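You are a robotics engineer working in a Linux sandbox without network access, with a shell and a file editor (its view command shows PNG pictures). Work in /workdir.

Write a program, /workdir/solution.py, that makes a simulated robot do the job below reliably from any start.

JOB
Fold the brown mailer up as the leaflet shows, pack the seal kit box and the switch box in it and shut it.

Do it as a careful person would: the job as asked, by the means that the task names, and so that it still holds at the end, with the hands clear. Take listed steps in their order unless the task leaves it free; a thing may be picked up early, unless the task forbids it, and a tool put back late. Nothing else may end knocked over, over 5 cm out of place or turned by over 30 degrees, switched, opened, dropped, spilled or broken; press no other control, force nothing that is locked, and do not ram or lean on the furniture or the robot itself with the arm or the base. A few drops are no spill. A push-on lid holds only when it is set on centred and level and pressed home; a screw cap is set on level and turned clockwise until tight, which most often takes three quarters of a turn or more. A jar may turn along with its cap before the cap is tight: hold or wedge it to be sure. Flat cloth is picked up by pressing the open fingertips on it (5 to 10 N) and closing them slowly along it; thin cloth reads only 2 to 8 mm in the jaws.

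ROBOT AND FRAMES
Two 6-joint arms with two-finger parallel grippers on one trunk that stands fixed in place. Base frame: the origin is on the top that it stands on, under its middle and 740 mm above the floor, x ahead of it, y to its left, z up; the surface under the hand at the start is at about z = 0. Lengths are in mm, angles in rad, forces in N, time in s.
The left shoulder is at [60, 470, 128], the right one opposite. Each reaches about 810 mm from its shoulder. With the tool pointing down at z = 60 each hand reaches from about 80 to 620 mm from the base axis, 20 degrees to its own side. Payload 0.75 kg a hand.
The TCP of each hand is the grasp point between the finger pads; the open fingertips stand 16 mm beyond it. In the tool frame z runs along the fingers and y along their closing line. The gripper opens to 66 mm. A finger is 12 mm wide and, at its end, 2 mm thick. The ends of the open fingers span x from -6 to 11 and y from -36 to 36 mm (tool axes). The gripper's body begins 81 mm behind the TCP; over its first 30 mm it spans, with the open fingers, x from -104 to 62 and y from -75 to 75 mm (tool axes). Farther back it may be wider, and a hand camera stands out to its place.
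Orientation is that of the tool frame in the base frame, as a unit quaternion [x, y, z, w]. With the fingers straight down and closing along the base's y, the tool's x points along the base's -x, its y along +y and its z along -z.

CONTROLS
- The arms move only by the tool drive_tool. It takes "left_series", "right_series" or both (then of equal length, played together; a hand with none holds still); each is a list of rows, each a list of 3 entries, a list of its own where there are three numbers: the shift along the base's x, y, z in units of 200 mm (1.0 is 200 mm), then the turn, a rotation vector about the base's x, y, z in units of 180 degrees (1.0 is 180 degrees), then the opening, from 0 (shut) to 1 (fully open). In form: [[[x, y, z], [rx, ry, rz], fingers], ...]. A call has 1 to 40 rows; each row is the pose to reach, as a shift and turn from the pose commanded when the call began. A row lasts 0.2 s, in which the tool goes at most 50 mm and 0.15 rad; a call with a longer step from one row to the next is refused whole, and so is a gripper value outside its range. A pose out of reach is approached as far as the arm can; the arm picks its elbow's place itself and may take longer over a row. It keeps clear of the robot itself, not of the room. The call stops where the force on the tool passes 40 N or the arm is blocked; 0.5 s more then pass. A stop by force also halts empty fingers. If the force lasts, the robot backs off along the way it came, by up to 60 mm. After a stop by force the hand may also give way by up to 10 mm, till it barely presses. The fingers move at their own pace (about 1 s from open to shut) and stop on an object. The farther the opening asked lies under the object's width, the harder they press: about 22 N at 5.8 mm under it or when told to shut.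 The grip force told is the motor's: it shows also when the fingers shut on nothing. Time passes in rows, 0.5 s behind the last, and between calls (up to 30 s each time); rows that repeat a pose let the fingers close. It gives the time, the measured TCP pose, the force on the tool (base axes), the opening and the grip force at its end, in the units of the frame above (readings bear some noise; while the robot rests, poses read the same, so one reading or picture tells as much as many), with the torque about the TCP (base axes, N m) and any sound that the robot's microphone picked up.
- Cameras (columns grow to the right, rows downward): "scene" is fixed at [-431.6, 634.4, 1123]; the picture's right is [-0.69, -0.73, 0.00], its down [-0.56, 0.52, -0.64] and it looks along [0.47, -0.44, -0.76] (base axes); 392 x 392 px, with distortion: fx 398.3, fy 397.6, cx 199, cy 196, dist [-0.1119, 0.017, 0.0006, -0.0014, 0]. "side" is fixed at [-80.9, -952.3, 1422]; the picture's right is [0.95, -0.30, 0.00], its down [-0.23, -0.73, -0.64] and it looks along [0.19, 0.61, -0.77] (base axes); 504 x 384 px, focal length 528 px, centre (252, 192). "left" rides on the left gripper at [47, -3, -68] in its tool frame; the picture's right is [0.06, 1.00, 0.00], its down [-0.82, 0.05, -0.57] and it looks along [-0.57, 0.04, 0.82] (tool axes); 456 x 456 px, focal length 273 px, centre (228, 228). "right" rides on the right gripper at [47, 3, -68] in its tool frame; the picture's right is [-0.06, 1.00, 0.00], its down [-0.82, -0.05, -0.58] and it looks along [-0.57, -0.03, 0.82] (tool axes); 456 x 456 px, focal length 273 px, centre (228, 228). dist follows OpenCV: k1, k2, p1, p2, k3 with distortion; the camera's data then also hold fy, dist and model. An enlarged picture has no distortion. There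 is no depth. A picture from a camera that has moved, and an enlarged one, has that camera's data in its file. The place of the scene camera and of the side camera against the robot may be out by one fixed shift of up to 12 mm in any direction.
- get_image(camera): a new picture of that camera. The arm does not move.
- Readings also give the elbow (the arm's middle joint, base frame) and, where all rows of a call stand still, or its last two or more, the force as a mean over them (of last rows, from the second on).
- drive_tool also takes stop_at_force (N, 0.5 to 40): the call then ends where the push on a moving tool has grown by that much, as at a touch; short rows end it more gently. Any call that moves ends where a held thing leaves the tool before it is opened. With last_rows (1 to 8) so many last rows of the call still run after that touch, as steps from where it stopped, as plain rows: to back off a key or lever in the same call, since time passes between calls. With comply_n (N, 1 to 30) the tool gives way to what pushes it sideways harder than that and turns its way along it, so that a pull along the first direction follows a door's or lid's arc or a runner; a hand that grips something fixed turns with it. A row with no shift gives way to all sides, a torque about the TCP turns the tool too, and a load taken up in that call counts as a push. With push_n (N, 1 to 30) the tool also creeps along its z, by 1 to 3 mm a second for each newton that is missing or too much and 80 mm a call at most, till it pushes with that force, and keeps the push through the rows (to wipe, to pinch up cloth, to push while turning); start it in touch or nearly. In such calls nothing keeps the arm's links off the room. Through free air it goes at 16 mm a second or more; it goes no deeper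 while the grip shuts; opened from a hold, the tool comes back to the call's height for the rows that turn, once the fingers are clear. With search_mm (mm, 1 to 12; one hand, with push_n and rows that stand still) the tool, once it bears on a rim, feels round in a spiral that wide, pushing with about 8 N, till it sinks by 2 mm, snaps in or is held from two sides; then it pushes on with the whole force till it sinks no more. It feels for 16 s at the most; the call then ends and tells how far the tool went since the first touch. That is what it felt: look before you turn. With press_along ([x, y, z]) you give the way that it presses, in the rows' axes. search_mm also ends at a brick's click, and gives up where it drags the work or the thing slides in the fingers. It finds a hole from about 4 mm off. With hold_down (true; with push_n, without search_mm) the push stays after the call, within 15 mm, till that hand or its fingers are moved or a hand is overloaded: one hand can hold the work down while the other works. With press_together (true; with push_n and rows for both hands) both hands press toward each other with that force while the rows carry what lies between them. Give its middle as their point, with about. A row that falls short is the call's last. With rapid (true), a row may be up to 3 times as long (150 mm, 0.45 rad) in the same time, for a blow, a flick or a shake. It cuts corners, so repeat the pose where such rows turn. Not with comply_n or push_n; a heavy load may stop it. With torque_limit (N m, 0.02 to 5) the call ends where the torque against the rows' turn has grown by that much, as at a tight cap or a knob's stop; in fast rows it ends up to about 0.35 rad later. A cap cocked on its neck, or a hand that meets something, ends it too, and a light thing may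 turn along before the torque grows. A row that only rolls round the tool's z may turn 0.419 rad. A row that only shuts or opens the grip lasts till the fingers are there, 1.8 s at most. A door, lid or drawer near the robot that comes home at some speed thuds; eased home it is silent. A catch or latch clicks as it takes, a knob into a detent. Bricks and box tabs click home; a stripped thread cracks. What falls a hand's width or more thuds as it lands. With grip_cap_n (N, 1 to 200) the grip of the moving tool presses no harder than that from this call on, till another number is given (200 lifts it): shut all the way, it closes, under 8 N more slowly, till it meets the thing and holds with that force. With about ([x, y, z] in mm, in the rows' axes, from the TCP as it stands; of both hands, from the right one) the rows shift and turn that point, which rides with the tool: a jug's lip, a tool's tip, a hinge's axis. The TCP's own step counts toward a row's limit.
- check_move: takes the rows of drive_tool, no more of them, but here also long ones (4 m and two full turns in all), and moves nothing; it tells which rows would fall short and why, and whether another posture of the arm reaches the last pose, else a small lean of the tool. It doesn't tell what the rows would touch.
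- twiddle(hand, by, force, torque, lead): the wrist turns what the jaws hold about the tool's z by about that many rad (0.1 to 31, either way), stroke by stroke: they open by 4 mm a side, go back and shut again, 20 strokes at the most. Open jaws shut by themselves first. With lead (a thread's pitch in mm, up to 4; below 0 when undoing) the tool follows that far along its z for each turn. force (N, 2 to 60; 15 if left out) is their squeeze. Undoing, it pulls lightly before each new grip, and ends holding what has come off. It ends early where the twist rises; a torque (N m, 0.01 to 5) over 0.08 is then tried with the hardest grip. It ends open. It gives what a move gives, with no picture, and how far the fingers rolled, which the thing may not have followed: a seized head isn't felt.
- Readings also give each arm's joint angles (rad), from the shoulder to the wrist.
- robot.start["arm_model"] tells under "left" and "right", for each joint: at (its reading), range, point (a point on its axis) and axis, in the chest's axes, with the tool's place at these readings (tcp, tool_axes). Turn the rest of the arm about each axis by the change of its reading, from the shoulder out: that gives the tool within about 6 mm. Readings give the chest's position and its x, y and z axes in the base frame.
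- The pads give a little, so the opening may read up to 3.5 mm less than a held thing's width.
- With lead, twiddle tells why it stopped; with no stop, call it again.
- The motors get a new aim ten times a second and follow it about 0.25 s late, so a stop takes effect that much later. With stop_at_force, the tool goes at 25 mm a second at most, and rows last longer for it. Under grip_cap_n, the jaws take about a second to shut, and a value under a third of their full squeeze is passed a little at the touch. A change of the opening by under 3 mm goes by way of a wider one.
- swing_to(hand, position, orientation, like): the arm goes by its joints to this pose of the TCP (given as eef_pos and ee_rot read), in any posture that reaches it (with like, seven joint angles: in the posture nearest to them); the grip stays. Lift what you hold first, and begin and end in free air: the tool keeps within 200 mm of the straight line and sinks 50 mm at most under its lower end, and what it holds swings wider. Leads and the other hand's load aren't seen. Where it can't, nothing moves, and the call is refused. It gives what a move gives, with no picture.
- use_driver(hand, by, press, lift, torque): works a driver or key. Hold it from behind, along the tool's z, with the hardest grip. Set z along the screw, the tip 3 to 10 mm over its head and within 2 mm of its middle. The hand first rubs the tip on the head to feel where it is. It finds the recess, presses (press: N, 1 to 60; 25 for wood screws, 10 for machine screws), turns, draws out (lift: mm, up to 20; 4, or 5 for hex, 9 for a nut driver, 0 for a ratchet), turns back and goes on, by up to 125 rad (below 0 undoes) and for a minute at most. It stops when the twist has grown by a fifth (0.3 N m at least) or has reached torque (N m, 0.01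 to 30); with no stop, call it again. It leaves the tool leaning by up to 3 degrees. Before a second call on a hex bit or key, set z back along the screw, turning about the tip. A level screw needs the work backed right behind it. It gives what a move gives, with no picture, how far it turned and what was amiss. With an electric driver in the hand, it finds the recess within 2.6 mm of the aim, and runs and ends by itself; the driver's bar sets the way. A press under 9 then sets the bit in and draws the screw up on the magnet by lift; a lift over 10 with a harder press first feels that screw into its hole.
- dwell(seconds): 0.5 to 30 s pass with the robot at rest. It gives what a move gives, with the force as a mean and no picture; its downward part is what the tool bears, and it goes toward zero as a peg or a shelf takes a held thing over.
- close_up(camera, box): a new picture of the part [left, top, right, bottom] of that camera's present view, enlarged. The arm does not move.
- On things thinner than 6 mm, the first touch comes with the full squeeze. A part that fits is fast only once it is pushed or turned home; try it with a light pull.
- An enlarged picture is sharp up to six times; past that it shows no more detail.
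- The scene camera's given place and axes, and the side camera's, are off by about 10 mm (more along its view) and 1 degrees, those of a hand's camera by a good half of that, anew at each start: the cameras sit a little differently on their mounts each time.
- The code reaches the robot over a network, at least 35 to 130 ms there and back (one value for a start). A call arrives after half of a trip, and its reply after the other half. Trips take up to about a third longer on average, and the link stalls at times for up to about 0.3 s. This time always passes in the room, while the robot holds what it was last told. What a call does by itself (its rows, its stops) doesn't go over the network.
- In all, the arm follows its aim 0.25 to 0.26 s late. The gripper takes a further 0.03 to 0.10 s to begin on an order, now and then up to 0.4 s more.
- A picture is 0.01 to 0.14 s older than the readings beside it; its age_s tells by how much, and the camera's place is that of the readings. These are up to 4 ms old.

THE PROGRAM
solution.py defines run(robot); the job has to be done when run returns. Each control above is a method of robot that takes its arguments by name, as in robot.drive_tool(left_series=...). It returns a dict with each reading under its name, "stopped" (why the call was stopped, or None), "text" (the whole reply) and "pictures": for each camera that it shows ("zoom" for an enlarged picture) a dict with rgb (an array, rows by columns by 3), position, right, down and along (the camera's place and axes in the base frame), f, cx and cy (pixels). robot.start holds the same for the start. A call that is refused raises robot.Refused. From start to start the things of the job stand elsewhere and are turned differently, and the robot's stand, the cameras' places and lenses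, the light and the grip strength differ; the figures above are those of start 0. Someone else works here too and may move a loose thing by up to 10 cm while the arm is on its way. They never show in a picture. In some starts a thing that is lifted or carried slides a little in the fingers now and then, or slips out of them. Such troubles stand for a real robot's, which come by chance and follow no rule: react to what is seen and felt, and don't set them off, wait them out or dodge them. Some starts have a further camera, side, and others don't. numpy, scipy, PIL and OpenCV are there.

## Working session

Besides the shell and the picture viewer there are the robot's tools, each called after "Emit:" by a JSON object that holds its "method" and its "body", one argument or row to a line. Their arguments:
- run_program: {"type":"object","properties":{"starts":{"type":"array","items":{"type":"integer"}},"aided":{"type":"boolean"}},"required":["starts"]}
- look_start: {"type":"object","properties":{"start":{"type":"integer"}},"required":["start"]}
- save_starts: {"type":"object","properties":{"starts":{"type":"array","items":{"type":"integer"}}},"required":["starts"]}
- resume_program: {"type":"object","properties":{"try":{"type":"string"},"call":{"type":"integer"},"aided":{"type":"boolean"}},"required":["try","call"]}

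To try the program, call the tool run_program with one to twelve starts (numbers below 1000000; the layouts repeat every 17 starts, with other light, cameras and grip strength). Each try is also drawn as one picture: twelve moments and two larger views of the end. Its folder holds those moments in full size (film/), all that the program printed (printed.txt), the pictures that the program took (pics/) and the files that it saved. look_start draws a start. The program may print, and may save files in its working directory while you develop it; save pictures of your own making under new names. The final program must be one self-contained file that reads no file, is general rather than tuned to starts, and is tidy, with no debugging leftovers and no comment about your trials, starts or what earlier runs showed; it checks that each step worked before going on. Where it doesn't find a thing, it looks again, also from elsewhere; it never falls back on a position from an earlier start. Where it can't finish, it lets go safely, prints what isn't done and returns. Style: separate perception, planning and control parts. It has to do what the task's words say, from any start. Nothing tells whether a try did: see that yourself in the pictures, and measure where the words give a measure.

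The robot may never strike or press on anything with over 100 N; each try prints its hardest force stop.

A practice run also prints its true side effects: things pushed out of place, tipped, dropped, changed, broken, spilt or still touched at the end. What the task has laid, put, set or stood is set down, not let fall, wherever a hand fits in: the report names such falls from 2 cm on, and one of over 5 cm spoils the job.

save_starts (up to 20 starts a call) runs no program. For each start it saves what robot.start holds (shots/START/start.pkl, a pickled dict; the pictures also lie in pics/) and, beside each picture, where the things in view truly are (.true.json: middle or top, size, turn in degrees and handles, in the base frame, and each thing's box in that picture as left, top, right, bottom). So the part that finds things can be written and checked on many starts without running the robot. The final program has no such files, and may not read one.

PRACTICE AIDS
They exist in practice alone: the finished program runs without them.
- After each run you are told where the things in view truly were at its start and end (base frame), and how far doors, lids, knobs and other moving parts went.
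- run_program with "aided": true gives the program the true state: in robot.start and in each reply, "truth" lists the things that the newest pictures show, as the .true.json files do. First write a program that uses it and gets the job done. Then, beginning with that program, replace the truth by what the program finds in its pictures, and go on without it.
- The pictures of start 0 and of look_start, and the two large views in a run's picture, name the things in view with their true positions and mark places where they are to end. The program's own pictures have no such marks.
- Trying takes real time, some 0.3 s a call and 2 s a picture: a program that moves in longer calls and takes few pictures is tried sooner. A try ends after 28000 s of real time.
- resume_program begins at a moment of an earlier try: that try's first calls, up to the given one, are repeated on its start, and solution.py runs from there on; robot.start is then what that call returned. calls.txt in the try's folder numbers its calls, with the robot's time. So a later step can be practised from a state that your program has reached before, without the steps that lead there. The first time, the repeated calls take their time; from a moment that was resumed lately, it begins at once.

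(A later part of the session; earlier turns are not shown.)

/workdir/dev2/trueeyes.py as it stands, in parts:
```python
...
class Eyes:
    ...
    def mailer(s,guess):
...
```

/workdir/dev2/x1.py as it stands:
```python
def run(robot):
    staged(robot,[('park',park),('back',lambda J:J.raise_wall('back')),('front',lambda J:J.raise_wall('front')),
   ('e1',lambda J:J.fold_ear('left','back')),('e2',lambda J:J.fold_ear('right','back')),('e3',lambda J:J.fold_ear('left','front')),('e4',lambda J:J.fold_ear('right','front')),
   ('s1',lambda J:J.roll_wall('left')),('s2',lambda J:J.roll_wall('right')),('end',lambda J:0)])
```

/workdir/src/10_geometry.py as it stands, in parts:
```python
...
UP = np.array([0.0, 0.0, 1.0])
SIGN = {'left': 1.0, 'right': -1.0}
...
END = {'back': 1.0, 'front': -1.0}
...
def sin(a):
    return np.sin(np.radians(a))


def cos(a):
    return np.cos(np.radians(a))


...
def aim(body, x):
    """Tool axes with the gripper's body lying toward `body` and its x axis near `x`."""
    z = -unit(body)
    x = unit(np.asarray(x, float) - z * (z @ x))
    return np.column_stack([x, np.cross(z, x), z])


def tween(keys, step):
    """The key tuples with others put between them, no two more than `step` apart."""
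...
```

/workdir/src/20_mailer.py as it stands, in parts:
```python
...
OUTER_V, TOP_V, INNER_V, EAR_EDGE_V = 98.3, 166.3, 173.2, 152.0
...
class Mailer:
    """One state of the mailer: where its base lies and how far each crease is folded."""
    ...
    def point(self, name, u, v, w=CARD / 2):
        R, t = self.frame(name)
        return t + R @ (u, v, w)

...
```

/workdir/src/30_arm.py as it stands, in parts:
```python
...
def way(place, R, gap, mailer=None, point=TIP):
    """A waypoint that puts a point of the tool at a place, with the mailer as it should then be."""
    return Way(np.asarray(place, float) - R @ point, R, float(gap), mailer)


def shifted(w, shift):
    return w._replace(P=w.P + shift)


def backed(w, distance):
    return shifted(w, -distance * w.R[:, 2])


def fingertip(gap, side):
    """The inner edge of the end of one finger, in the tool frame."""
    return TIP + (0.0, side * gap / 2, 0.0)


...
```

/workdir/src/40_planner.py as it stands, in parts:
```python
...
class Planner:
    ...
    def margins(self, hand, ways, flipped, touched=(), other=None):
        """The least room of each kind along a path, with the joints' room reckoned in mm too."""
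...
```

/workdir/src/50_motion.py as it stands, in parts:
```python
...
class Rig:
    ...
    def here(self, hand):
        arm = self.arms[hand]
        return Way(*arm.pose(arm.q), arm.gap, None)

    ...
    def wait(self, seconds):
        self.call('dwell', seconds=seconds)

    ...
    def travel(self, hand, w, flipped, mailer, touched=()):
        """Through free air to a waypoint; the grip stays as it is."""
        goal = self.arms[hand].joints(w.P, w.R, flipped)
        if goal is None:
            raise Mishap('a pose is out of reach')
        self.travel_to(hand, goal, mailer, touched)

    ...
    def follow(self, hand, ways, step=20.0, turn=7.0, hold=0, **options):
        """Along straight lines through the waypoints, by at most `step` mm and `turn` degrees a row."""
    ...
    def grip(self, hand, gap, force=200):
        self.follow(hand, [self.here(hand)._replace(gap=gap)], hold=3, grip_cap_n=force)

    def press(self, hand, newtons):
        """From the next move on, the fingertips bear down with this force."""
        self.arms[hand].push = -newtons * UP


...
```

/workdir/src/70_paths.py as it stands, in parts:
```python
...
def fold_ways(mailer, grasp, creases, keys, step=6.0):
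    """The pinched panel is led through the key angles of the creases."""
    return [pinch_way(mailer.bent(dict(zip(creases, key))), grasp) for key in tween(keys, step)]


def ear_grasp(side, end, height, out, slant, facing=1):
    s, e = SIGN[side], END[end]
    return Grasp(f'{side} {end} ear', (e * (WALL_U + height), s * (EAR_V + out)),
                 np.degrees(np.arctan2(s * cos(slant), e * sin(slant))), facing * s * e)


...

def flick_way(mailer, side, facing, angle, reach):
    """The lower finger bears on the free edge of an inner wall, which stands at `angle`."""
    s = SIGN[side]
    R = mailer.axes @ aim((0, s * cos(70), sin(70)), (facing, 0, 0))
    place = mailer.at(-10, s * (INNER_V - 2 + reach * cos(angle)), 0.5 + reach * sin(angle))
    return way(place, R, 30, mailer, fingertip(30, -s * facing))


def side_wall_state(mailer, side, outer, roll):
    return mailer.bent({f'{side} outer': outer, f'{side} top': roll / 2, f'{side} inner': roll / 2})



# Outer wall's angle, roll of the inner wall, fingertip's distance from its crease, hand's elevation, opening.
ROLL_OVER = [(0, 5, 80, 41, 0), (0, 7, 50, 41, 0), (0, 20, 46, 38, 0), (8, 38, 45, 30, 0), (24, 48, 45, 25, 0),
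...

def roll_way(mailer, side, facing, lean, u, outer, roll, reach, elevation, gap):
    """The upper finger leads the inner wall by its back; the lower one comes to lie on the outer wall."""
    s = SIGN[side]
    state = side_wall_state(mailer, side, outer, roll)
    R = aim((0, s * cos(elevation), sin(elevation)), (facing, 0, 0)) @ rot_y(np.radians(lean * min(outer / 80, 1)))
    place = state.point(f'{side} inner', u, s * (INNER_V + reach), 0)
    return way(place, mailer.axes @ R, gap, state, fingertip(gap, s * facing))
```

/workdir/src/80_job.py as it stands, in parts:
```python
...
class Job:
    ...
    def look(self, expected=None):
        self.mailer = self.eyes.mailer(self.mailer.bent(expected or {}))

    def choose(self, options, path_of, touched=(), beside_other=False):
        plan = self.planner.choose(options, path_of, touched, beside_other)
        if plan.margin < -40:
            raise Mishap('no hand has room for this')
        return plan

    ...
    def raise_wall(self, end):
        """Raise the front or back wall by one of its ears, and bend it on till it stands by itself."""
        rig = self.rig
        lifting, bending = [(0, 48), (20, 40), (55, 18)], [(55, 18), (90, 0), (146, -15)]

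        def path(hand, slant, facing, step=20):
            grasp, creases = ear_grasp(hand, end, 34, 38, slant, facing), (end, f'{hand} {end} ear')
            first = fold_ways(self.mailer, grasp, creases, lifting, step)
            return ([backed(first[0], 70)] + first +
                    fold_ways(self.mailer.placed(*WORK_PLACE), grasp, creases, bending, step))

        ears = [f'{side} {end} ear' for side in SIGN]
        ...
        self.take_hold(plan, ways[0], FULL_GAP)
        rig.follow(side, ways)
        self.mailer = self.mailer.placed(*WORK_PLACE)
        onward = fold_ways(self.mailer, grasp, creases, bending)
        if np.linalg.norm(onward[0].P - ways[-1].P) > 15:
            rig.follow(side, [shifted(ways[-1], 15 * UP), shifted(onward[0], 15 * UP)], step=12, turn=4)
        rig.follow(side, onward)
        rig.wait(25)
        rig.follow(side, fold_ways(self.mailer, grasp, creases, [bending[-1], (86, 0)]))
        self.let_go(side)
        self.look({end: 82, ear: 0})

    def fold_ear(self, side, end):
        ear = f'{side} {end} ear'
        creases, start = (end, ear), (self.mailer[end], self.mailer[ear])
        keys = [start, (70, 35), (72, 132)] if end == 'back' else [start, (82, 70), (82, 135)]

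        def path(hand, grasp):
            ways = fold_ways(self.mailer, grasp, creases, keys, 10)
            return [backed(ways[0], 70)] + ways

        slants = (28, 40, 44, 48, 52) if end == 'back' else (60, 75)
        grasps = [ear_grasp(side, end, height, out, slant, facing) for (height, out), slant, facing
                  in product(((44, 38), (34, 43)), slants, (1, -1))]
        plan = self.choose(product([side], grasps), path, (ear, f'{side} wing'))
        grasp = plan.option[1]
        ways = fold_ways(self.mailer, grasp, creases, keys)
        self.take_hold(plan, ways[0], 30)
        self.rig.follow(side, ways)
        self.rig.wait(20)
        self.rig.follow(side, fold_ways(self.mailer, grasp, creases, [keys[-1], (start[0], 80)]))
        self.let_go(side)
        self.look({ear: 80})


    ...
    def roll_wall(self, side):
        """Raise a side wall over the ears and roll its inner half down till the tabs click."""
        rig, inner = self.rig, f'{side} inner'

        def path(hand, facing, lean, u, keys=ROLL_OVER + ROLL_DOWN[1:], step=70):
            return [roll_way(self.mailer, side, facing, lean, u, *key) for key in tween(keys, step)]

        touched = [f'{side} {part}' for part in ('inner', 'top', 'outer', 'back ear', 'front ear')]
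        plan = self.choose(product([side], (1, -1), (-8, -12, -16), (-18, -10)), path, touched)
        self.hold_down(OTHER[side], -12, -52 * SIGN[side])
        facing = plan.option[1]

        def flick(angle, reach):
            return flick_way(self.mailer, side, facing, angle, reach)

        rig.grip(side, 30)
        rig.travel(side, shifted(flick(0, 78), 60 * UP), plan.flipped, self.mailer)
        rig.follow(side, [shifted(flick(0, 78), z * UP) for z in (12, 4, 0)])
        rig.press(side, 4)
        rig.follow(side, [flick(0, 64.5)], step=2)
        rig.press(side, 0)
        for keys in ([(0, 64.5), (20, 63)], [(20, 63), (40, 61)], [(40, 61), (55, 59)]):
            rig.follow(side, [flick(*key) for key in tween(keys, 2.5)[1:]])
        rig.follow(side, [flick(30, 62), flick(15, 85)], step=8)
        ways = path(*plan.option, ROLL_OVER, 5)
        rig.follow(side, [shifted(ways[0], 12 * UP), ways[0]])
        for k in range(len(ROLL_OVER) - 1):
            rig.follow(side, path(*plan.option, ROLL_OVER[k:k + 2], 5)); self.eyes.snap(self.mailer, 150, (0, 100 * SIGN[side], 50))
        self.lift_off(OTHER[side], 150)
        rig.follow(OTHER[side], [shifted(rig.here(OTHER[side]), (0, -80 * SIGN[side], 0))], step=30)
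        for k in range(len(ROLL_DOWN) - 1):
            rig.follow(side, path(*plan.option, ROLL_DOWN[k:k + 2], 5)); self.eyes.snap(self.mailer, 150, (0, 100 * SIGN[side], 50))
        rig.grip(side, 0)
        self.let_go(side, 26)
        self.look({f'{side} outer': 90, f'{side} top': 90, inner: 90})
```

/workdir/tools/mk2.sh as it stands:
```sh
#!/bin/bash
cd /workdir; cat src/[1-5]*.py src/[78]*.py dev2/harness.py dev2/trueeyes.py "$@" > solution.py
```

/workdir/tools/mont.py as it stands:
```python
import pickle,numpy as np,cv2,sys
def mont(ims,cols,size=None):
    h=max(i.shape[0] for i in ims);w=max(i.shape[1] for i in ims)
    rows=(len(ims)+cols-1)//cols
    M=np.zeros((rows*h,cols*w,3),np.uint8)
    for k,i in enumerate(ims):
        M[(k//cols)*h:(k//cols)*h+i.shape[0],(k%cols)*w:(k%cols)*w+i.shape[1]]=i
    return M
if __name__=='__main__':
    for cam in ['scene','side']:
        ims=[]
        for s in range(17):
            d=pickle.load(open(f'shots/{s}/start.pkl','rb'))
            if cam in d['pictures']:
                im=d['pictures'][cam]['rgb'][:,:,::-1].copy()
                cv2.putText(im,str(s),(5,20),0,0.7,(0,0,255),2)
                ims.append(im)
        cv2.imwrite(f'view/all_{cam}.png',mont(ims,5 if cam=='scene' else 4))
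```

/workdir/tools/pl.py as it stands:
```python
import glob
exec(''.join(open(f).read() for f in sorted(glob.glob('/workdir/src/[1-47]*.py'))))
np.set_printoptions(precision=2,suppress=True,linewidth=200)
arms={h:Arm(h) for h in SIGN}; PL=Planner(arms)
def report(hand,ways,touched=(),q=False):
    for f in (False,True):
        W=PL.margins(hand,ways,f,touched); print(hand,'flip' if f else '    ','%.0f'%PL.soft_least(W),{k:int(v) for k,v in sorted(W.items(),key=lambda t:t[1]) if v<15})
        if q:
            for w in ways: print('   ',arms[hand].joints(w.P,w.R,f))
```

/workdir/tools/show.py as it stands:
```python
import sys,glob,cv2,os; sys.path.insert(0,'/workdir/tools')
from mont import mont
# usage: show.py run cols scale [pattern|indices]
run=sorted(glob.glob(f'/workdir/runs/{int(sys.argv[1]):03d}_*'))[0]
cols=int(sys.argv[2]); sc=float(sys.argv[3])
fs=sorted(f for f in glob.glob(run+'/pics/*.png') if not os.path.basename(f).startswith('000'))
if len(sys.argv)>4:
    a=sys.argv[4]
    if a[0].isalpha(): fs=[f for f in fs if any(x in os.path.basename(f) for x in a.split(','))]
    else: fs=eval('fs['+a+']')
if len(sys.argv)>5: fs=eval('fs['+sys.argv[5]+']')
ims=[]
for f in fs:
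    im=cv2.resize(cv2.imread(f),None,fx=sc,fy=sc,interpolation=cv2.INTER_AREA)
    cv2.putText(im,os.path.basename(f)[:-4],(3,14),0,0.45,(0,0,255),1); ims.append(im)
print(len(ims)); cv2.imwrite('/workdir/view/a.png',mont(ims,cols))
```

```bash
cd /workdir; grep -h -E "probe|look" runs/027_*/log.txt | cut -c1-100; sed -n '/#### s1/,$p' runs/027_start4/log.txt | cut -c1-130;  python tools/show.py 27 4 0.6 zoom '-12:'
```

```text
  look M(149,117,17) 
  probe 0.1 -0.3 level -1.8
  look M(151,110,17) lbe=24
  look M(276,2,-6) ba=83 lbe=4
  probe 0.2 -0.1 level -1.9
  look M(280,13,-8) ba=80 lbe=3 rfe=23
  look M(286,4,-1) ba=76 fr=84 lbe=3
  look M(295,-0,3) ba=76 fr=84 lbe=76
  look M(302,5,-2) ba=76 fr=84 lbe=76 rbe=75
  look M(288,-1,-10) ba=75 fr=84 lbe=76 lfe=72 rbe=75
  look M(271,12,1) ba=75 fr=83 lbe=76 lfe=72 rbe=75 rfe=70
  look M(162,155,4) 
  probe -0.5 -0.9 level -1.8
  look M(162,146,4) lbe=24
  look M(278,-0,-5) ba=82 lbe=3
  probe -0.4 -0.7 level -1.9
  look M(280,-8,-3) ba=79 lbe=3 lfe=25
  look M(286,-3,1) ba=77 fr=84 lbe=3
  look M(292,-9,5) ba=76 fr=84 lbe=76
  look M(301,-1,-0) ba=76 fr=84 lbe=76 rbe=74
  look M(285,-10,-9) ba=75 fr=83 lbe=76 lfe=71 rbe=74
  look M(267,3,1) ba=75 fr=83 lbe=76 lfe=71 rbe=74 rfe=70
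  look M(133,65,7) 
  probe -0.4 -0.3 level -2.2
  look M(133,57,8) lbe=26
  look M(282,-2,-3) ba=83 lbe=3
  probe 0.2 -0.8 level -1.3
  look M(284,10,-5) ba=79 lbe=3 rfe=18
  look M(289,8,-3) ba=76 fr=84 lbe=3 rfe=3
  look M(299,1,4) ba=75 fr=84 lbe=74 rfe=3
  look M(306,7,0) ba=75 fr=84 lbe=74 rbe=76 rfe=3
  look M(297,2,-4) ba=74 fr=83 lbe=73 lfe=76 rbe=76 rfe=3
  look M(280,12,6) ba=74 fr=82 lbe=73 lfe=76 rbe=76 rfe=71
#### s1 at call 178
  plan ('left', -1, -8, -18)  -2 {'shoulder': 1, 'wrist': 6, 'left wing': 11, 'lid': 13, 'table': 13} 0.6s
  plan ('right', 1)  16 {} 0.0s
179 438s dr r e5/1 F[0 2 0] g0.1/21 M(267,3,1) 
180 440s sw r e1/0 F[0 2 1] g0.1/20 M(267,3,1) 
181 443s dr r e2/0 F[-1 0 7] g0.1/19 M(267,3,1) 
182 443s dr r e1/0 F[ 2 2 18] g0.1/20 M(267,3,1) 
183 445s dr l e10/2 F[ 1 -1 -1] g29.6/0 M(267,3,1) 
184 447s sw l e1/0 F[ 3 -3 -1] g29.6/0 M(267,3,1) 
185 449s dr l e2/0 F[ 0 -1 2] g29.6/0 M(267,3,1) 
186 451s dr l e3/1 F[-4 9 8] g30.2/2 M(267,3,1) 
187 453s dr l e5/1 F[ 0 8 -2] g30.7/4 M(267,3,1) lt=8 li=7
188 456s dr l e2/0 F[ 0 3 -2] g30.1/1 M(267,3,1) lo=10 lt=13 li=12
189 457s dr l e2/0 F[-3 6 0] g30.1/2 M(267,3,1) lt=23 li=15
190 460s dr l e1/0 F[ 3 -2 -2] g29.5/0 M(267,3,1) lo=-0 lt=7 li=2
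191 462s dr l e1/0 F[0 0 2] g0.1/22 M(267,3,1) 
192 464s dr l e11/2 F[-4 26 6] g0.1/22 M(269,-4,1) lt=5 li=-0
195 466s dr l e10/2 F[-1 29 2] g0.1/22 M(270,-9,1) lt=9 li=5
198 468s dr l e1/0 F[ 3 1 -2] g0.1/22 M(271,-9,1) lo=10 lt=18 li=11
201 470s dr l e1/0 F[ 0 1 -4] g0.1/22 M(271,-9,1) lo=28
204 474s dr l e1/0 F[-2 3 1] g66.1/0 M(271,-9,1) fr=76 lbe=78 lfe=79 lo=57 lt=15 li=8
207 476s dr l e1/0 F[ 0 2 -1] g66.1/0 M(271,-9,1) lbe=85 lfe=86 lo=78
210 478s dr l e3/0 F[-1 4 4] g66.2/0 M(271,-9,1) lbe=97 lfe=99 lo=92 lt=26 li=14
213 480s dr l e11/2 F[-6 16 13] g65.8/0 M(271,-9,1) lbe=99 lt=50
216 482s dr l e0/0 F[0 0 2] g56.6/0 M(271,-9,1) lbe=101 lt=53 li=9 MISHAP stopped in row 6 (left hand): the force on the tool pass
FAILED stopped in row 6 (left hand): the force on the tool passed its limit at 40 N (the readings are from after the stop); the co
12
```

View /workdir/view/a.png

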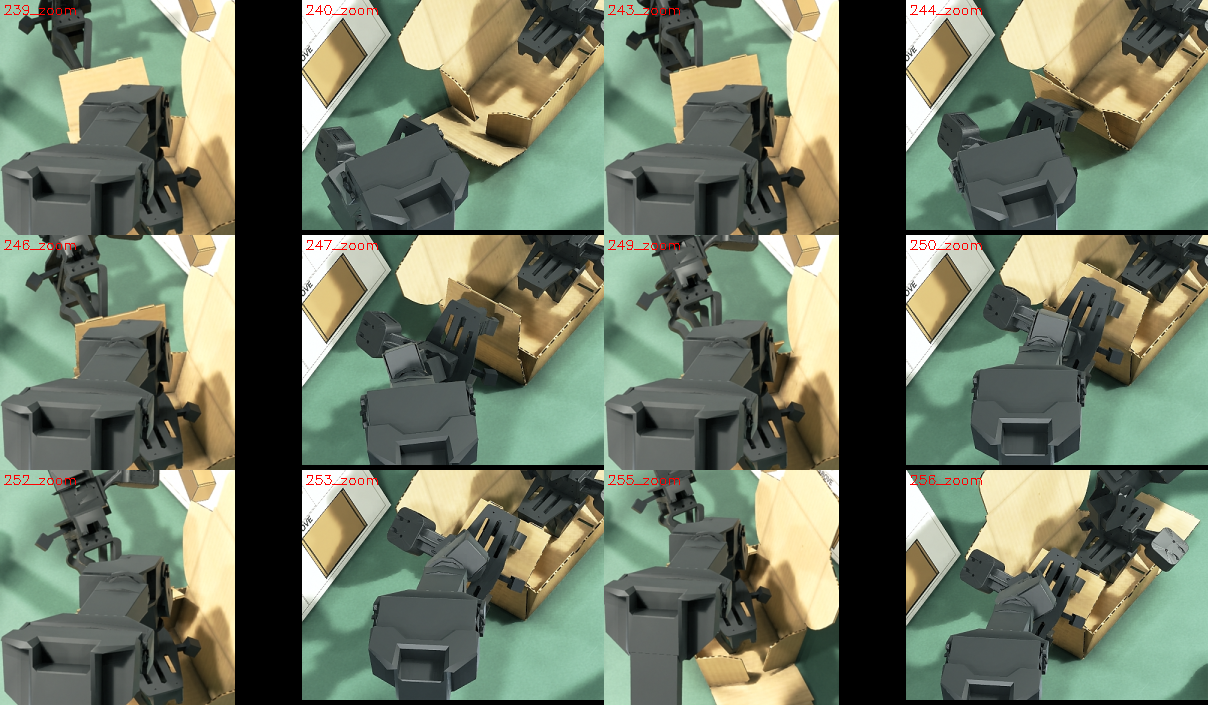

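```bash
cd /workdir; cat > /tmp/t.py <<'E'
exec(open('/workdir/tools/pl.py').read())
def show(p,path,T): W=PL.margins(p.hand,path(*p.option),p.flipped,T); print('  ',p.option,p.flipped,round(p.margin),{k:int(v) for k,v in sorted(W.items(),key=lambda t:t[1]) if v<12})
for end in END:
  for top in ((146,-15),(156,-22),(156,-30),(162,-28),(162,-38)):
    m=Mailer(285,0,0,{'back':97 if end=='front' else 0}); print(end,top)
    T=[f'{s} {end} ear' for s in SIGN]+['left wing','right wing']
    def path(hand,slant,facing):
        g,c=ear_grasp(hand,end,34,38,slant,facing),(end,f'{hand} {end} ear')
        first=fold_ways(m,g,c,[(0,48),(20,40),(55,18),(90,0),top],12)
        return [backed(first[0],70)]+first
    for f in (1,-1): show(PL.choose(product(['left'],(15,20,25,30,35,40,45),(f,)),path,T),path,T)
E
python /tmp/t.py
```

```text
back (146, -15)
   ('left', 25, 1) True -8 {'joints': -7, 'table': 0}
   ('left', 30, -1) False -17 {'table': -16, 'joints': -9}
back (156, -22)
   ('left', 20, 1) True -7 {'joints': -4, 'table': 0}
   ('left', 30, -1) False -17 {'table': -15, 'joints': -9}
back (156, -30)
   ('left', 20, 1) True -6 {'joints': -4, 'table': 0}
   ('left', 30, -1) False -16 {'table': -14, 'joints': -9}
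back (162, -28)
   ('left', 20, 1) True -7 {'joints': -4, 'table': 0}
   ('left', 30, -1) False -17 {'table': -15, 'joints': -9}
back (162, -38)
   ('left', 20, 1) True -6 {'joints': -4, 'table': 0}
   ('left', 30, -1) False -16 {'table': -14, 'joints': -9, 'wrist': 10}
front (146, -15)
   ('left', 40, 1) True -6 {'left wing': -2, 'wrist': 2, 'joints': 2, 'shoulder': 10}
   ('left', 15, -1) False -100 {'reach': -100}
front (156, -22)
   ('left', 40, 1) True -6 {'left wing': -2, 'wrist': 2, 'joints': 2, 'shoulder': 10}
   ('left', 15, -1) False -100 {'reach': -100}
front (156, -30)
   ('left', 40, 1) True -5 {'left wing': -1, 'wrist': 2, 'joints': 2, 'shoulder': 10}
   ('left', 15, -1) False -100 {'reach': -100}
front (162, -28)
   ('left', 40, 1) True -5 {'left wing': -1, 'wrist': 2, 'joints': 2, 'shoulder': 10}
   ('left', 15, -1) False -100 {'reach': -100}
front (162, -38)
   ('left', 40, 1) True -5 {'left wing': -2, 'wrist': 2, 'joints': 2, 'shoulder': 10}
   ('left', 15, -1) False -100 {'reach': -100}
```

```bash
cd /workdir; python - <<'E'
s=open('src/70_paths.py').read()
a=s.index('def flick_way'); b=s.index('def side_wall_state')
s=s[:a]+s[b:]
a=s.index("# Outer wall's angle, roll")
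s=s[:a]+'''# Outer wall's angle, roll of the inner wall, and the fingertip's distance from the inner wall's crease.
PRISE = [(0, 0, 62.5), (0, 20, 61), (0, 40, 58), (4, 50, 55), (25, 50, 48), (55, 50, 46), (86, 60, 46)]
# The same, with the hand's elevation and its opening.
ROLL_OVER = [(30, 15, 52, 32, 66), (50, 35, 47, 30, 66), (75, 56, 45, 38, 66), (87, 72, 42, 46, 66),
             (90, 90, 38, 53, 66), (90, 125, 42, 62, 46)]
ROLL_DOWN = [ROLL_OVER[-1], (90, 150, 45, 76, 34), (90, 165, 47, 84, 24), (90, 180, 48, 90, 11)]


def prise_way(mailer, side, facing, outer, roll, reach):
    """The lower finger catches the flat side flap by its edge, gets under it and stands it up."""
    s = SIGN[side]
    state = side_wall_state(mailer, side, outer, roll)
    R = mailer.axes @ aim((0, s * cos(70), sin(70)), (facing, 0, 0))
    return way(state.point(f'{side} inner', -10, s * (INNER_V + reach), 0.5), R, 40, state, fingertip(40, -s * facing))


'''+s[s.index('def roll_way'):]
open('src/70_paths.py','w').write(s)
s=open('src/80_job.py').read()
a=s.index("        def flick(angle, reach):"); b=s.index("        for k in range(len(ROLL_OVER) - 1):")
s=s[:a]+'''        def prise(keys):
            return [prise_way(self.mailer, side, facing, *key) for key in tween(keys, 2.5)]

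        start = prise([(0, 0, 76)])[0]
        rig.grip(side, start.gap)
        rig.travel(side, shifted(start, 60 * UP), plan.flipped, self.mailer)
        rig.follow(side, [shifted(start, z * UP) for z in (12, 4, 0)])
        rig.press(side, 4)
        rig.follow(side, prise(PRISE[:1]), step=2)
        rig.press(side, 0)
        rig.follow(side, prise(PRISE[:4]))
        rig.follow(side, prise(PRISE[3:])[::2])
        rig.wait(5)
        ways = prise([PRISE[-1], (42, 16, 50)])[::3]
        rig.follow(side, ways)
        ways = path(*plan.option, ROLL_OVER, 5)
        rig.follow(side, [backed(rig.here(side), 35), shifted(backed(ways[0], 30), 45 * UP), backed(ways[0], 15), ways[0]])
'''+s[b:]
s=s.replace("(90, 0), (146, -15)]","(90, 0), (162, -28)]").replace("[bending[-1], (86, 0)]","[bending[-1], (100, -5)]").replace("self.look({end: 82, ear: 0})","self.look({end: 98, ear: -5})")
s=s.replace("[keys[-1], (start[0], 80)]","[keys[-1], (min(start[0], 89), 80)]").replace("self.look({ear: 80})","self.look({ear: 76, end: min(start[0], 92)})")
s=s.replace("[start, (82, 70), (82, 135)]","[start, (86, 40), (86, 140)]")
open('src/80_job.py','w').write(s)
E
tools/mk2.sh dev2/x1.py; python tools/dry2.py 4 | cut -c1-190
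```

```text
#### park at call 0
#### back at call 14
  plan ('left', 40, 1) flip 0 {'shoulder': 2, 'left wing': 6, 'table': 14} 0.2s
  plan ('left', -1)  27 {} 0.0s
  probe -4.5 -4.7 level -1.9
  plan ('left', 40, 1) flip 0 {'shoulder': 2, 'left wing': 6, 'table': 14} 0.2s
#### front at call 55
  plan ('left', 40, 1) flip -5 {'left wing': -1, 'wrist': 2, 'joints': 3, 'shoulder': 11, 'table': 14} 0.2s
  plan ('left', 1)  22 {} 0.0s
  probe -5.0 -5.2 level -2.1
  plan ('left', 40, 1) flip -5 {'left wing': -1, 'wrist': 2, 'joints': 3, 'shoulder': 11, 'table': 14} 0.1s
#### e1 at call 96
  plan ('left', Grasp(panel='left back ear', point=(105.5, 133.0), slant=(50.00000000000001), facing=1.0))  2 {'wrist': 5, 'tuck': 9, 'lid': 11, 'left wing': 12} 0.4s
#### e2 at call 108
  plan ('right', Grasp(panel='right back ear', point=(105.5, -133.0), slant=(-50.00000000000001), facing=-1.0))  4 {'tuck': 9, 'lid': 11, 'wrist': 11, 'right wing': 13} 0.4s
#### e3 at call 120
  plan ('left', Grasp(panel='left front ear', point=(-105.5, 133.0), slant=(165.00000000000003), facing=-1.0))  -8 {'left wing': -4, 'lid': -2, 'tuck': 3, 'front': 8} 0.3s
#### e4 at call 133
  plan ('right', Grasp(panel='right front ear', point=(-105.5, -133.0), slant=(-165.00000000000003), facing=1.0))  -8 {'right wing': -4, 'lid': -2, 'tuck': 3, 'front': 8, 'joints': 12} 0.3s
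#### s1 at call 144
  plan ('left', -1, -12, -18)  -8 {'lid': -2, 'left wing': -1, 'tuck': 0, 'wrist': 1, 'front': 5, 'shoulder': 5} 0.2s
  plan ('right', 1)  -15 {'tuck': -14, 'lid': 2, 'back': 9} 0.0s
#### s2 at call 176
  plan ('right', -1, -12, -18)  -8 {'lid': -2, 'right wing': -1, 'tuck': 0, 'front': 5, 'wrist': 7, 'shoulder': 9} 0.3s
  plan ('left', 1)  -15 {'tuck': -14, 'lid': 2, 'left inner': 6, 'back': 9, 'left top': 9, 'left outer': 13} 0.0s
#### end at call 208
 time 515.7999999999997
```

```bash
cd /workdir; cat > /tmp/t.py <<'E'
exec(open('/workdir/tools/pl.py').read())
T=[f'left {part}' for part in ('inner', 'top', 'outer', 'back ear', 'front ear')]
for pose in ((285,0,0),(273,-12,-10),(300,10,8)):
    m=Mailer(*pose,{'back':91,'front':91,**{f'{s} {e} ear':75 for s in SIGN for e in END}})
    path=lambda h,f,l,u,top:[roll_way(m,'left',f,l,u,*k[:3],min(k[3],top),k[4]) for k in ROLL_OVER+ROLL_DOWN[1:]]
    for f in (1,-1):
      for top in (78,84,90):
        p=PL.choose(product(['left'],[f],range(-24,9,4),(-28,-20,-12,-4),[top]),path,T); W=PL.margins('left',path(*p.option),p.flipped,T); print(pose,p.option,p.flipped,round(p.margin),{k:int(v) for k,v in sorted(W.items(),key=lambda t:t[1]) if v<12})
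E
python /tmp/t.py
```

```text
(285, 0, 0) ('left', 1, -4, -28, 78) True 3 {'shoulder': 8, 'joints': 10}
(285, 0, 0) ('left', 1, -4, -28, 84) True -1 {'joints': 1, 'shoulder': 8}
(285, 0, 0) ('left', 1, -8, -28, 90) True -3 {'joints': 1, 'left wing': 4, 'lid': 5, 'shoulder': 10}
(285, 0, 0) ('left', -1, -4, -20, 78) False -4 {'left wing': 0, 'lid': 0, 'shoulder': 9}
(285, 0, 0) ('left', -1, -4, -20, 84) False -6 {'tuck': 0, 'lid': 0, 'left wing': 0, 'shoulder': 9}
(285, 0, 0) ('left', -1, -4, -20, 90) False -6 {'lid': 0, 'tuck': 0, 'left wing': 0, 'shoulder': 9}
(273, -12, -10) ('left', 1, -4, -28, 78) True 5 {}
(273, -12, -10) ('left', 1, -4, -28, 84) True 0 {'joints': 2}
(273, -12, -10) ('left', 1, -8, -28, 90) True -3 {'joints': 0, 'left wing': 4, 'lid': 5}
(273, -12, -10) ('left', -1, -4, -20, 78) False -3 {'left wing': 0, 'lid': 0}
(273, -12, -10) ('left', -1, -4, -20, 84) False -5 {'tuck': 0, 'lid': 0, 'left wing': 0}
(273, -12, -10) ('left', -1, -4, -20, 90) False -6 {'lid': 0, 'tuck': 0, 'left wing': 0}
(300, 10, 8) ('left', 1, -4, -20, 78) True -5 {'shoulder': -2, 'left wing': 4, 'lid': 6, 'joints': 8}
(300, 10, 8) ('left', 1, -8, -28, 84) True -5 {'shoulder': -3, 'left wing': 4, 'lid': 5, 'joints': 8}
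(300, 10, 8) ('left', 1, -8, -28, 90) True -6 {'shoulder': -3, 'joints': 2, 'left wing': 4, 'lid': 5}
(300, 10, 8) ('left', -1, 8, -4, 78) False -7 {'left wing': -4, 'lid': 0, 'shoulder': 5, 'tuck': 6}
(300, 10, 8) ('left', -1, 4, -20, 84) False -8 {'left wing': -2, 'lid': -2, 'shoulder': 0, 'tuck': 6}
(300, 10, 8) ('left', -1, 8, -28, 90) False -8 {'left wing': -2, 'lid': -2, 'shoulder': -1, 'tuck': 9}
```

```bash
cd /workdir; python - <<'E'
s=open('src/70_paths.py').read()
s=s.replace("(90, 150, 45, 76, 34), (90, 165, 47, 84, 24), (90, 180, 48, 90, 11)]","(90, 150, 45, 73, 35), (90, 165, 47, 79, 24), (90, 180, 48, 82, 13)]").replace("inner', -10, s","inner', -14, s")
open('src/70_paths.py','w').write(s)
s=open('src/80_job.py').read()
s=s.replace("(1, -1), (-8, -12, -16), (-18, -10))","(1, -1), (-4, -8), (-26, -18))").replace("OTHER[side], -12, -52","OTHER[side], -24, -50")
s=s.replace("(60, 75)","(60, 68, 75, 85)")
open('src/80_job.py','w').write(s)
E
tools/mk2.sh dev2/x1.py; python tools/dry2.py 4 | cut -c1-190 | tail -12
```

```text
#### e3 at call 120
  plan ('left', Grasp(panel='left front ear', point=(-105.5, 133.0), slant=(175.0), facing=-1.0))  3 {'front': 5, 'left wing': 12, 'lid': 13} 1.0s
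#### e4 at call 131
  plan ('right', Grasp(panel='right front ear', point=(-105.5, -133.0), slant=(-175.0), facing=1.0))  3 {'front': 5, 'right wing': 12, 'lid': 13} 0.9s
#### s1 at call 142
  plan ('left', 1, -4, -26) flip -1 {'joints': 3, 'left wing': 7, 'shoulder': 8, 'lid': 9, 'front': 13} 0.2s
  plan ('right', 1)  3 {'front': 5, 'tuck': 10, 'right front ear': 14, 'lid': 14} 0.0s
#### s2 at call 178
  plan ('right', 1, -8, -26) flip -5 {'right wing': -1, 'lid': 2, 'joints': 2, 'shoulder': 14} 0.3s
  plan ('left', 1)  0 {'front': 5, 'left inner': 8, 'tuck': 10, 'left top': 10, 'left front ear': 14, 'lid': 14} 0.0s
#### end at call 213
 time 525.7999999999997
```

Emit:
{"method": "run_program", "body": {
  "starts": [4,8,11],
  "aided": true
}}

```text
start 4: the program ran to its end; ended at 205 s after 105 calls; force stops 1, the hardest at 40 N; side effects: none; picture: runs/028_start4/film.png
truly, at the start (base frame, mm): brown mailer middle [162.0, 155.0, 2.0], turned -86.0 degrees; seal kit box middle [463.0, -213.0, 10.0], turned 146.0 degrees; brown mailer inside top [166.0, 155.0, 3.0], turned -86.0 degrees; switch box middle [209.0, -170.0, 11.0], turned -57.0 degrees; brown mailer lid middle [351.0, 169.0, 2.0], turned to -0.0 degrees (shut 90.0, open 0.0); brown mailer tuck flap middle [441.0, 176.0, 2.0], turned to -0.0 degrees (shut 90.0, open 0.0); brown mailer right lid wing middle [360.0, 57.0, 2.0], turned to 0.0 degrees (shut 90.0, open 0.0); mailer leaflet middle [592.0, 127.0, 133.0], turned -91.0 degrees; brown mailer left lid wing middle [343.0, 281.0, 2.0], turned to 0.0 degrees (shut 90.0, open 0.0); brown mailer back wall middle [257.0, 162.0, 2.0], turned to -0.0 degrees (shut 90.0, open 0.0); brown mailer right back ear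 middle [265.0, 40.0, 2.0], turned to 0.0 degrees (shut 90.0, open 0.0); brown mailer left back ear middle [247.0, 284.0, 2.0], turned to 0.0 degrees (shut 90.0, open 0.0); brown mailer right inner wall middle [177.0, -51.0, 2.0], turned to 0.0 degrees (shut 90.0, open 0.0); brown mailer right wall top middle [175.0, -15.0, 2.0], turned to 0.0 degrees (shut 90.0, open 0.0); brown mailer right outer wall middle [172.0, 23.0, 2.0], turned to 0.0 degrees (shut 90.0, open 0.0); brown mailer left outer wall middle [152.0, 287.0, 2.0], turned to 0.0 degrees (shut 90.0, open 0.0)
truly, at the end (base frame, mm): brown mailer middle [263.0, 30.0, 2.0], turned -102.0 degrees; seal kit box middle [490.0, -302.0, 10.0], turned 180.0 degrees; brown mailer inside top [267.0, 29.0, 3.0], turned -102.0 degrees; switch box middle [399.0, -390.0, 11.0], turned 0.0 degrees; brown mailer right front ear middle [146.0, -68.0, 11.0], turned to 21.1 degrees (shut 90.0, open 0.0); brown mailer right outer wall middle [235.0, -100.0, 2.0], turned to 0.3 degrees (shut 90.0, open 0.0); brown mailer right wall top middle [227.0, -136.0, 2.0], turned to -0.2 degrees (shut 90.0, open 0.0); brown mailer front wall middle [170.0, 50.0, 2.0], turned to 0.0 degrees (shut 90.0, open 0.0); brown mailer right inner wall middle [219.0, -172.0, 2.0], turned to -0.1 degrees (shut 90.0, open 0.0); brown mailer right back ear middle [307.0, -105.0, 33.0], turned to -10.7 degrees (shut 90.0, open 0.0); brown mailer tuck flap middle [349.0, 11.0, 218.0], turned to -0.0 degrees (shut 90.0, open 0.0); brown mailer right lid wing middle [315.0, -97.0, 129.0], turned to 0.1 degrees (shut 90.0, open 0.0); brown mailer back wall middle [328.0, 16.0, 35.0], turned to 82.6 degrees (shut 90.0, open 0.0); brown mailer left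 lid wing middle [363.0, 123.0, 129.0], turned to 0.3 degrees (shut 90.0, open 0.0); brown mailer lid middle [339.0, 13.0, 129.0], turned to 0.7 degrees (shut 90.0, open 0.0); brown mailer left front ear middle [198.0, 169.0, 2.0], turned to 1.0 degrees (shut 90.0, open 0.0)
truly, parts that move: brown mailer lid turns from 90 (shut) to 0 (open) degrees: -0 at the start, -0 to 0.7 on the way, 0.7 at the end; brown mailer tuck flap turns from 90 (shut) to 0 (open) degrees: -0 at the start, -0 to -0 on the way, -0 at the end; brown mailer right lid wing turns from 90 (shut) to 0 (open) degrees: 0 at the start, 0 to 0.3 on the way, 0.1 at the end; brown mailer left lid wing turns from 90 (shut) to 0 (open) degrees: 0 at the start, 0 to 0.3 on the way, 0.3 at the end; brown mailer back wall turns from 90 (shut) to 0 (open) degrees: -0 at the start, -0 to 146 on the way, 82.6 at the end; brown mailer right back ear turns from 90 (shut) to 0 (open) degrees: 0 at the start, -23.4 to 0.3 on the way, -10.7 at the end; brown mailer left back ear turns from 90 (shut) to 0 (open) degrees: 0 at the start, -21.3 to 57.7 on the way, 3.4 at the end; brown mailer right inner wall turns from 90 (shut) to 0 (open) degrees: 0 at the start, -0.2 to 0 on the way, -0.1 at the end

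start 8: the program ran to its end; ended at 189 s after 100 calls; force stops 0; side effects: none; picture: runs/028_start8/film.png
truly, at the start (base frame, mm): brown mailer middle [133.0, 65.0, 2.0], turned -83.0 degrees; seal kit box middle [520.0, -277.0, 10.0], turned 65.0 degrees; brown mailer inside top [137.0, 65.0, 3.0], turned -83.0 degrees; switch box middle [172.0, -226.0, 11.0], turned 140.0 degrees; brown mailer lid middle [321.0, 88.0, 2.0], turned to 0.0 degrees (shut 90.0, open 0.0); brown mailer tuck flap middle [410.0, 99.0, 2.0], turned to -0.0 degrees (shut 90.0, open 0.0); brown mailer right lid wing middle [335.0, -24.0, 2.0], turned to 0.0 degrees (shut 90.0, open 0.0); mailer leaflet middle [556.0, 91.0, 133.0], turned -102.0 degrees; brown mailer back wall middle [228.0, 76.0, 2.0], turned to -0.0 degrees (shut 90.0, open 0.0); brown mailer left lid wing middle [308.0, 199.0, 2.0], turned to 0.0 degrees (shut 90.0, open 0.0); brown mailer right back ear middle [241.0, -46.0, 2.0], turned to 0.0 degrees (shut 90.0, open 0.0); brown mailer left back ear middle [211.0, 198.0, 2.0], turned to 0.0 degrees (shut 90.0, open 0.0); stapler arm middle [581.0, -475.0, 41.0], turned to -0.0 degrees (shut 0.0, open 9.0); brown mailer right outer wall middle [149.0, -67.0, 2.0], turned to 0.0 degrees (shut 90.0, open 0.0); brown mailer right wall top middle [153.0, -104.0, 2.0], turned to 0.0 degrees (shut 90.0, open 0.0); brown mailer left outer wall middle [117.0, 196.0, 2.0], turned to 0.0 degrees (shut 90.0, open 0.0)
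truly, at the end (base frame, mm): brown mailer middle [268.0, 43.0, 2.0], turned -105.0 degrees; seal kit box middle [520.0, -277.0, 10.0], turned 65.0 degrees; brown mailer inside top [272.0, 42.0, 3.0], turned -105.0 degrees; switch box middle [401.0, -392.0, 11.0], turned -179.0 degrees; brown mailer right front ear middle [147.0, -50.0, 12.0], turned to 22.2 degrees (shut 90.0, open 0.0); brown mailer right wall top middle [226.0, -121.0, 2.0], turned to -0.2 degrees (shut 90.0, open 0.0); brown mailer right outer wall middle [235.0, -85.0, 2.0], turned to 0.2 degrees (shut 90.0, open 0.0); brown mailer right inner wall middle [217.0, -157.0, 2.0], turned to -0.2 degrees (shut 90.0, open 0.0); brown mailer front wall middle [176.0, 67.0, 2.0], turned to 0.0 degrees (shut 90.0, open 0.0); brown mailer right back ear middle [307.0, -93.0, 33.0], turned to -12.8 degrees (shut 90.0, open 0.0); brown mailer right lid wing middle [313.0, -85.0, 129.0], turned to 0.1 degrees (shut 90.0, open 0.0); brown mailer tuck flap middle [350.0, 22.0, 219.0], turned to -0.9 degrees (shut 90.0, open 0.0); brown mailer back wall middle [332.0, 27.0, 36.0], turned to 83.7 degrees (shut 90.0, open 0.0); brown mailer lid middle [341.0, 24.0, 129.0], turned to 0.6 degrees (shut 90.0, open 0.0); brown mailer left lid wing middle [369.0, 133.0, 129.0], turned to 0.2 degrees (shut 90.0, open 0.0); brown mailer left front ear middle [208.0, 185.0, 2.0], turned to 0.9 degrees (shut 90.0, open 0.0)
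truly, parts that move: brown mailer lid turns from 90 (shut) to 0 (open) degrees: 0 at the start, 0 to 0.6 on the way, 0.6 at the end; brown mailer tuck flap turns from 90 (shut) to 0 (open) degrees: -0 at the start, -1 to -0 on the way, -0.9 at the end; brown mailer right lid wing turns from 90 (shut) to 0 (open) degrees: 0 at the start, 0 to 0.2 on the way, 0.1 at the end; brown mailer back wall turns from 90 (shut) to 0 (open) degrees: -0 at the start, -0 to 147.2 on the way, 83.7 at the end; brown mailer left lid wing turns from 90 (shut) to 0 (open) degrees: 0 at the start, 0 to 0.2 on the way, 0.2 at the end; brown mailer right back ear turns from 90 (shut) to 0 (open) degrees: 0 at the start, -26.9 to 0.2 on the way, -12.8 at the end; brown mailer left back ear turns from 90 (shut) to 0 (open) degrees: 0 at the start, -25.1 to 58.2 on the way, 3.5 at the end; stapler arm turns from 0 (shut) to 9 (open) degrees: -0 at the start, -0 to -0 on the way, -0 at the end

start 11: the program ran to its end; ended at 204 s after 107 calls; force stops 1, the hardest at 41 N; side effects: sp box right dust is still touched; picture: runs/028_start11/film.png
truly, at the start (base frame, mm): brown mailer middle [149.0, 117.0, 2.0], turned -73.0 degrees; seal kit box middle [509.0, -143.0, 10.0], turned 15.0 degrees; brown mailer inside top [153.0, 118.0, 3.0], turned -73.0 degrees; switch box middle [363.0, -149.0, 11.0], turned 144.0 degrees; brown mailer lid middle [330.0, 173.0, 2.0], turned to -0.0 degrees (shut 90.0, open 0.0); brown mailer back wall middle [240.0, 146.0, 2.0], turned to -0.0 degrees (shut 90.0, open 0.0); brown mailer tuck flap middle [416.0, 200.0, 2.0], turned to -0.0 degrees (shut 90.0, open 0.0); brown mailer left lid wing middle [297.0, 281.0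, 2.0], turned to 0.0 degrees (shut 90.0, open 0.0); brown mailer right lid wing middle [364.0, 66.0, 2.0], turned to 0.0 degrees (shut 90.0, open 0.0); brown mailer left back ear middle [202.0, 262.0, 2.0], turned to 0.0 degrees (shut 90.0, open 0.0); brown mailer right back ear middle [275.0, 28.0, 2.0], turned to 0.0 degrees (shut 90.0, open 0.0); mailer leaflet middle [542.0, 269.0, 133.0], turned -80.0 degrees; brown mailer left outer wall middle [110.0, 244.0, 2.0], turned to 0.0 degrees (shut 90.0, open 0.0); brown mailer right outer wall middle [188.0, -9.0, 2.0], turned to 0.0 degrees (shut 90.0, open 0.0); brown mailer left wall top middle [98.0, 279.0, 2.0], turned to 0.0 degrees (shut 90.0, open 0.0); brown mailer right wall top middle [200.0, -45.0, 2.0], turned to 0.0 degrees (shut 90.0, open 0.0)
truly, at the end (base frame, mm): brown mailer middle [276.0, 23.0, 2.0], turned -92.0 degrees; seal kit box middle [490.0, -301.0, 10.0], turned 0.0 degrees; brown mailer inside top [280.0, 23.0, 3.0], turned -92.0 degrees; switch box middle [400.0, -390.0, 11.0], turned -180.0 degrees; brown mailer right lid wing middle [280.0, -90.0, 118.0], turned to 1.7 degrees (shut 90.0, open 0.0); brown mailer tuck flap middle [244.0, 24.0, 198.0], turned to -0.8 degrees (shut 90.0, open 0.0); brown mailer lid middle [284.0, 22.0, 117.0], turned to 2.8 degrees (shut 90.0, open 0.0); brown mailer right back ear middle [328.0, -100.0, 34.0], turned to -14.7 degrees (shut 90.0, open 0.0); brown mailer right outer wall middle [273.0, -110.0, 2.0], turned to 0.2 degrees (shut 90.0, open 0.0); brown mailer right wall top middle [272.0, -147.0, 2.0], turned to 0.2 degrees (shut 90.0, open 0.0); brown mailer right front ear middle [179.0, -95.0, 13.0], turned to 23.1 degrees (shut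 90.0, open 0.0); brown mailer back wall middle [324.0, 21.0, 33.0], turned to 113.7 degrees (shut 90.0, open 0.0); brown mailer right inner wall middle [271.0, -184.0, 2.0], turned to 0.2 degrees (shut 90.0, open 0.0); brown mailer left lid wing middle [286.0, 135.0, 118.0], turned to 0.1 degrees (shut 90.0, open 0.0); brown mailer front wall middle [181.0, 25.0, 2.0], turned to 0.7 degrees (shut 90.0, open 0.0); brown mailer left back ear middle [328.0, 144.0, 32.0], turned to -0.8 degrees (shut 90.0, open 0.0)
truly, parts that move: brown mailer lid turns from 90 (shut) to 0 (open) degrees: -0 at the start, -0 to 2.8 on the way, 2.8 at the end; brown mailer back wall turns from 90 (shut) to 0 (open) degrees: -0 at the start, -0 to 148.5 on the way, 113.7 at the end; brown mailer tuck flap turns from 90 (shut) to 0 (open) degrees: -0 at the start, -0.8 to -0 on the way, -0.8 at the end; brown mailer left lid wing turns from 90 (shut) to 0 (open) degrees: 0 at the start, 0 to 0.2 on the way, 0.1 at the end; brown mailer right lid wing turns from 90 (shut) to 0 (open) degrees: 0 at the start, 0 to 1.8 on the way, 1.7 at the end; brown mailer left back ear turns from 90 (shut) to 0 (open) degrees: 0 at the start, -27.8 to 51.5 on the way, -0.8 at the end; brown mailer right back ear turns from 90 (shut) to 0 (open) degrees: 0 at the start, -14.8 to 0.4 on the way, -14.7 at the end; brown mailer left outer wall turns from 90 (shut) to 0 (open) degrees: 0 at the start, -0.1 to 6.5 on the way, -0 at the end
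```

```bash
cd /workdir; for s in 4 8 11; do tail -32 runs/028_start$s/log.txt | grep -v -E "^[0-9]+ [0-9]+s (sw|dr) . e[0-3]/[01] F.{8,14} g[0-9./]* M\([-0-9,]*\) $" | cut -c1-150; echo; done;  python tools/show.py 28 4 0.7 zoom '-6:'
```

```text
74 152s dr r e3/0 F[0 0 2] g63.0/0 M(261,10,-12) 
  probe 0.3 -0.1 level -1.9
77 156s dr r e1/0 F[1 1 2] g63.2/0 M(261,10,-12) 
81 167s dr r e3/1 F[ 0 -4 8] g52.1/0 M(262,12,-12) rfe=8
84 171s dr r e1/0 F[0 1 2] g62.9/0 M(263,15,-12) 
88 183s dr r e4/1 F[ -3 -10 10] g53.7/4 M(265,18,-13) rfe=51
89 184s dr r e2/0 F[ 0 -2 -2] g66.0/0 M(265,20,-13) rfe=21
91 187s dr r e1/0 F[1 5 0] g66.0/0 M(265,20,-13) 
  look M(265,20,-13) ba=83 lbe=3 rbe=-11 rfe=21
  plan ('right', 32, 1) flip -21 {'mast': -20, 'joints': -9, 'right wing': 7, 'wrist': 8, 'shoulder': 12} 0.2s
98 193s sw r e2/0 F[4 2 4] g66.0/0 M(266,20,-13) 
99 196s sw r e1/0 F[4 2 3] g66.0/0 M(266,20,-13) 
100 199s sw r e17/5 F[4 2 4] g66.0/0 M(266,20,-13) 
101 201s sw r e17/5 F[0 1 1] g66.0/0 M(265,20,-13) 
102 203s sw r e18/5 F[0 0 2] g66.0/0 M(263,30,-12) 
103 204s dr r e0/0 F[ 0 -1 2] g65.6/0 M(263,30,-12)  MISHAP stopped in row 5 (right hand): the force on the tool passed its limit at 40 N (the reading
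FAILED stopped in row 5 (right hand): the force on the tool passed its limit at 40 N (the readings are from after the stop); the commanded pose is now

  probe -0.0 -0.6 level -1.6
71 144s dr r e2/0 F[0 2 1] g62.9/0 M(264,10,-11) 
75 155s dr r e4/1 F[ 0 -4 8] g52.0/0 M(264,12,-12) rfe=6
78 160s dr r e1/0 F[0 1 2] g61.5/0 M(265,15,-12) 
82 167s dr r e4/1 F[-2 -9 10] g54.6/3 M(267,18,-13) rfe=51
83 168s dr r e2/0 F[ 0 -1 -2] g65.5/0 M(268,20,-13) rfe=21
85 171s dr r e1/0 F[1 4 0] g65.5/0 M(268,20,-13) 
  look M(268,20,-13) ba=83 lbe=4 rbe=-13 rfe=21
  plan ('right', 32, 1) flip -20 {'mast': -19, 'joints': 1, 'right wing': 5, 'shoulder': 10, 'wrist': 11} 0.3s
92 177s sw r e2/0 F[3 2 3] g65.5/0 M(268,20,-13) 
93 179s sw r e1/0 F[5 1 2] g65.5/0 M(268,20,-13) 
94 182s sw r e2/0 F[4 2 2] g65.5/0 M(268,20,-13) 
95 183s sw r e2/0 F[0 1 1] g65.5/0 M(268,20,-13) 
96 185s sw r e2/1 F[0 1 1] g65.5/0 M(266,36,-12) 
FAILED the card is not between the fingers

74 155s dr r e1/0 F[0 2 3] g62.7/0 M(261,8,-11) 
77 158s dr r e4/0 F[-1 -5 4] g62.9/0 M(261,8,-11) 
  probe 0.3 0.0 level -2.0
84 173s dr r e4/1 F[ 0 -1 5] g49.9/0 M(263,11,-12) rfe=8
85 174s dr r e4/1 F[ 0 2 -2] g65.6/0 M(264,14,-12) 
91 185s dr r e3/1 F[ -2 -10 10] g55.5/4 M(265,15,-13) rfe=53
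92 187s dr r e2/0 F[ 0 -2 -3] g66.1/0 M(266,17,-13) rfe=23
94 190s dr r e1/0 F[1 5 1] g66.1/0 M(266,17,-13) 
  look M(266,17,-13) ba=85 rbe=-15 rfe=23
  plan ('right', 32, 1) flip -17 {'mast': -16, 'joints': -3, 'right wing': 4, 'shoulder': 7} 0.3s
102 198s sw r e1/0 F[5 2 2] g66.1/0 M(266,17,-13) 
103 201s sw r e1/0 F[4 2 3] g66.1/0 M(266,17,-13) 
104 202s sw r e2/0 F[1 1 2] g66.1/0 M(266,17,-13) 
105 204s sw r e0/0 F[ 2 0 -2] g62.8/0 M(277,22,-1) ba=117 li=3 lbe=-1 MISHAP stopped (right hand): the force on the tool passed its limit at 41 N (the
FAILED stopped (right hand): the force on the tool passed its limit at 41 N (the readings are from after the stop); the commanded pose is now the meas

6
```

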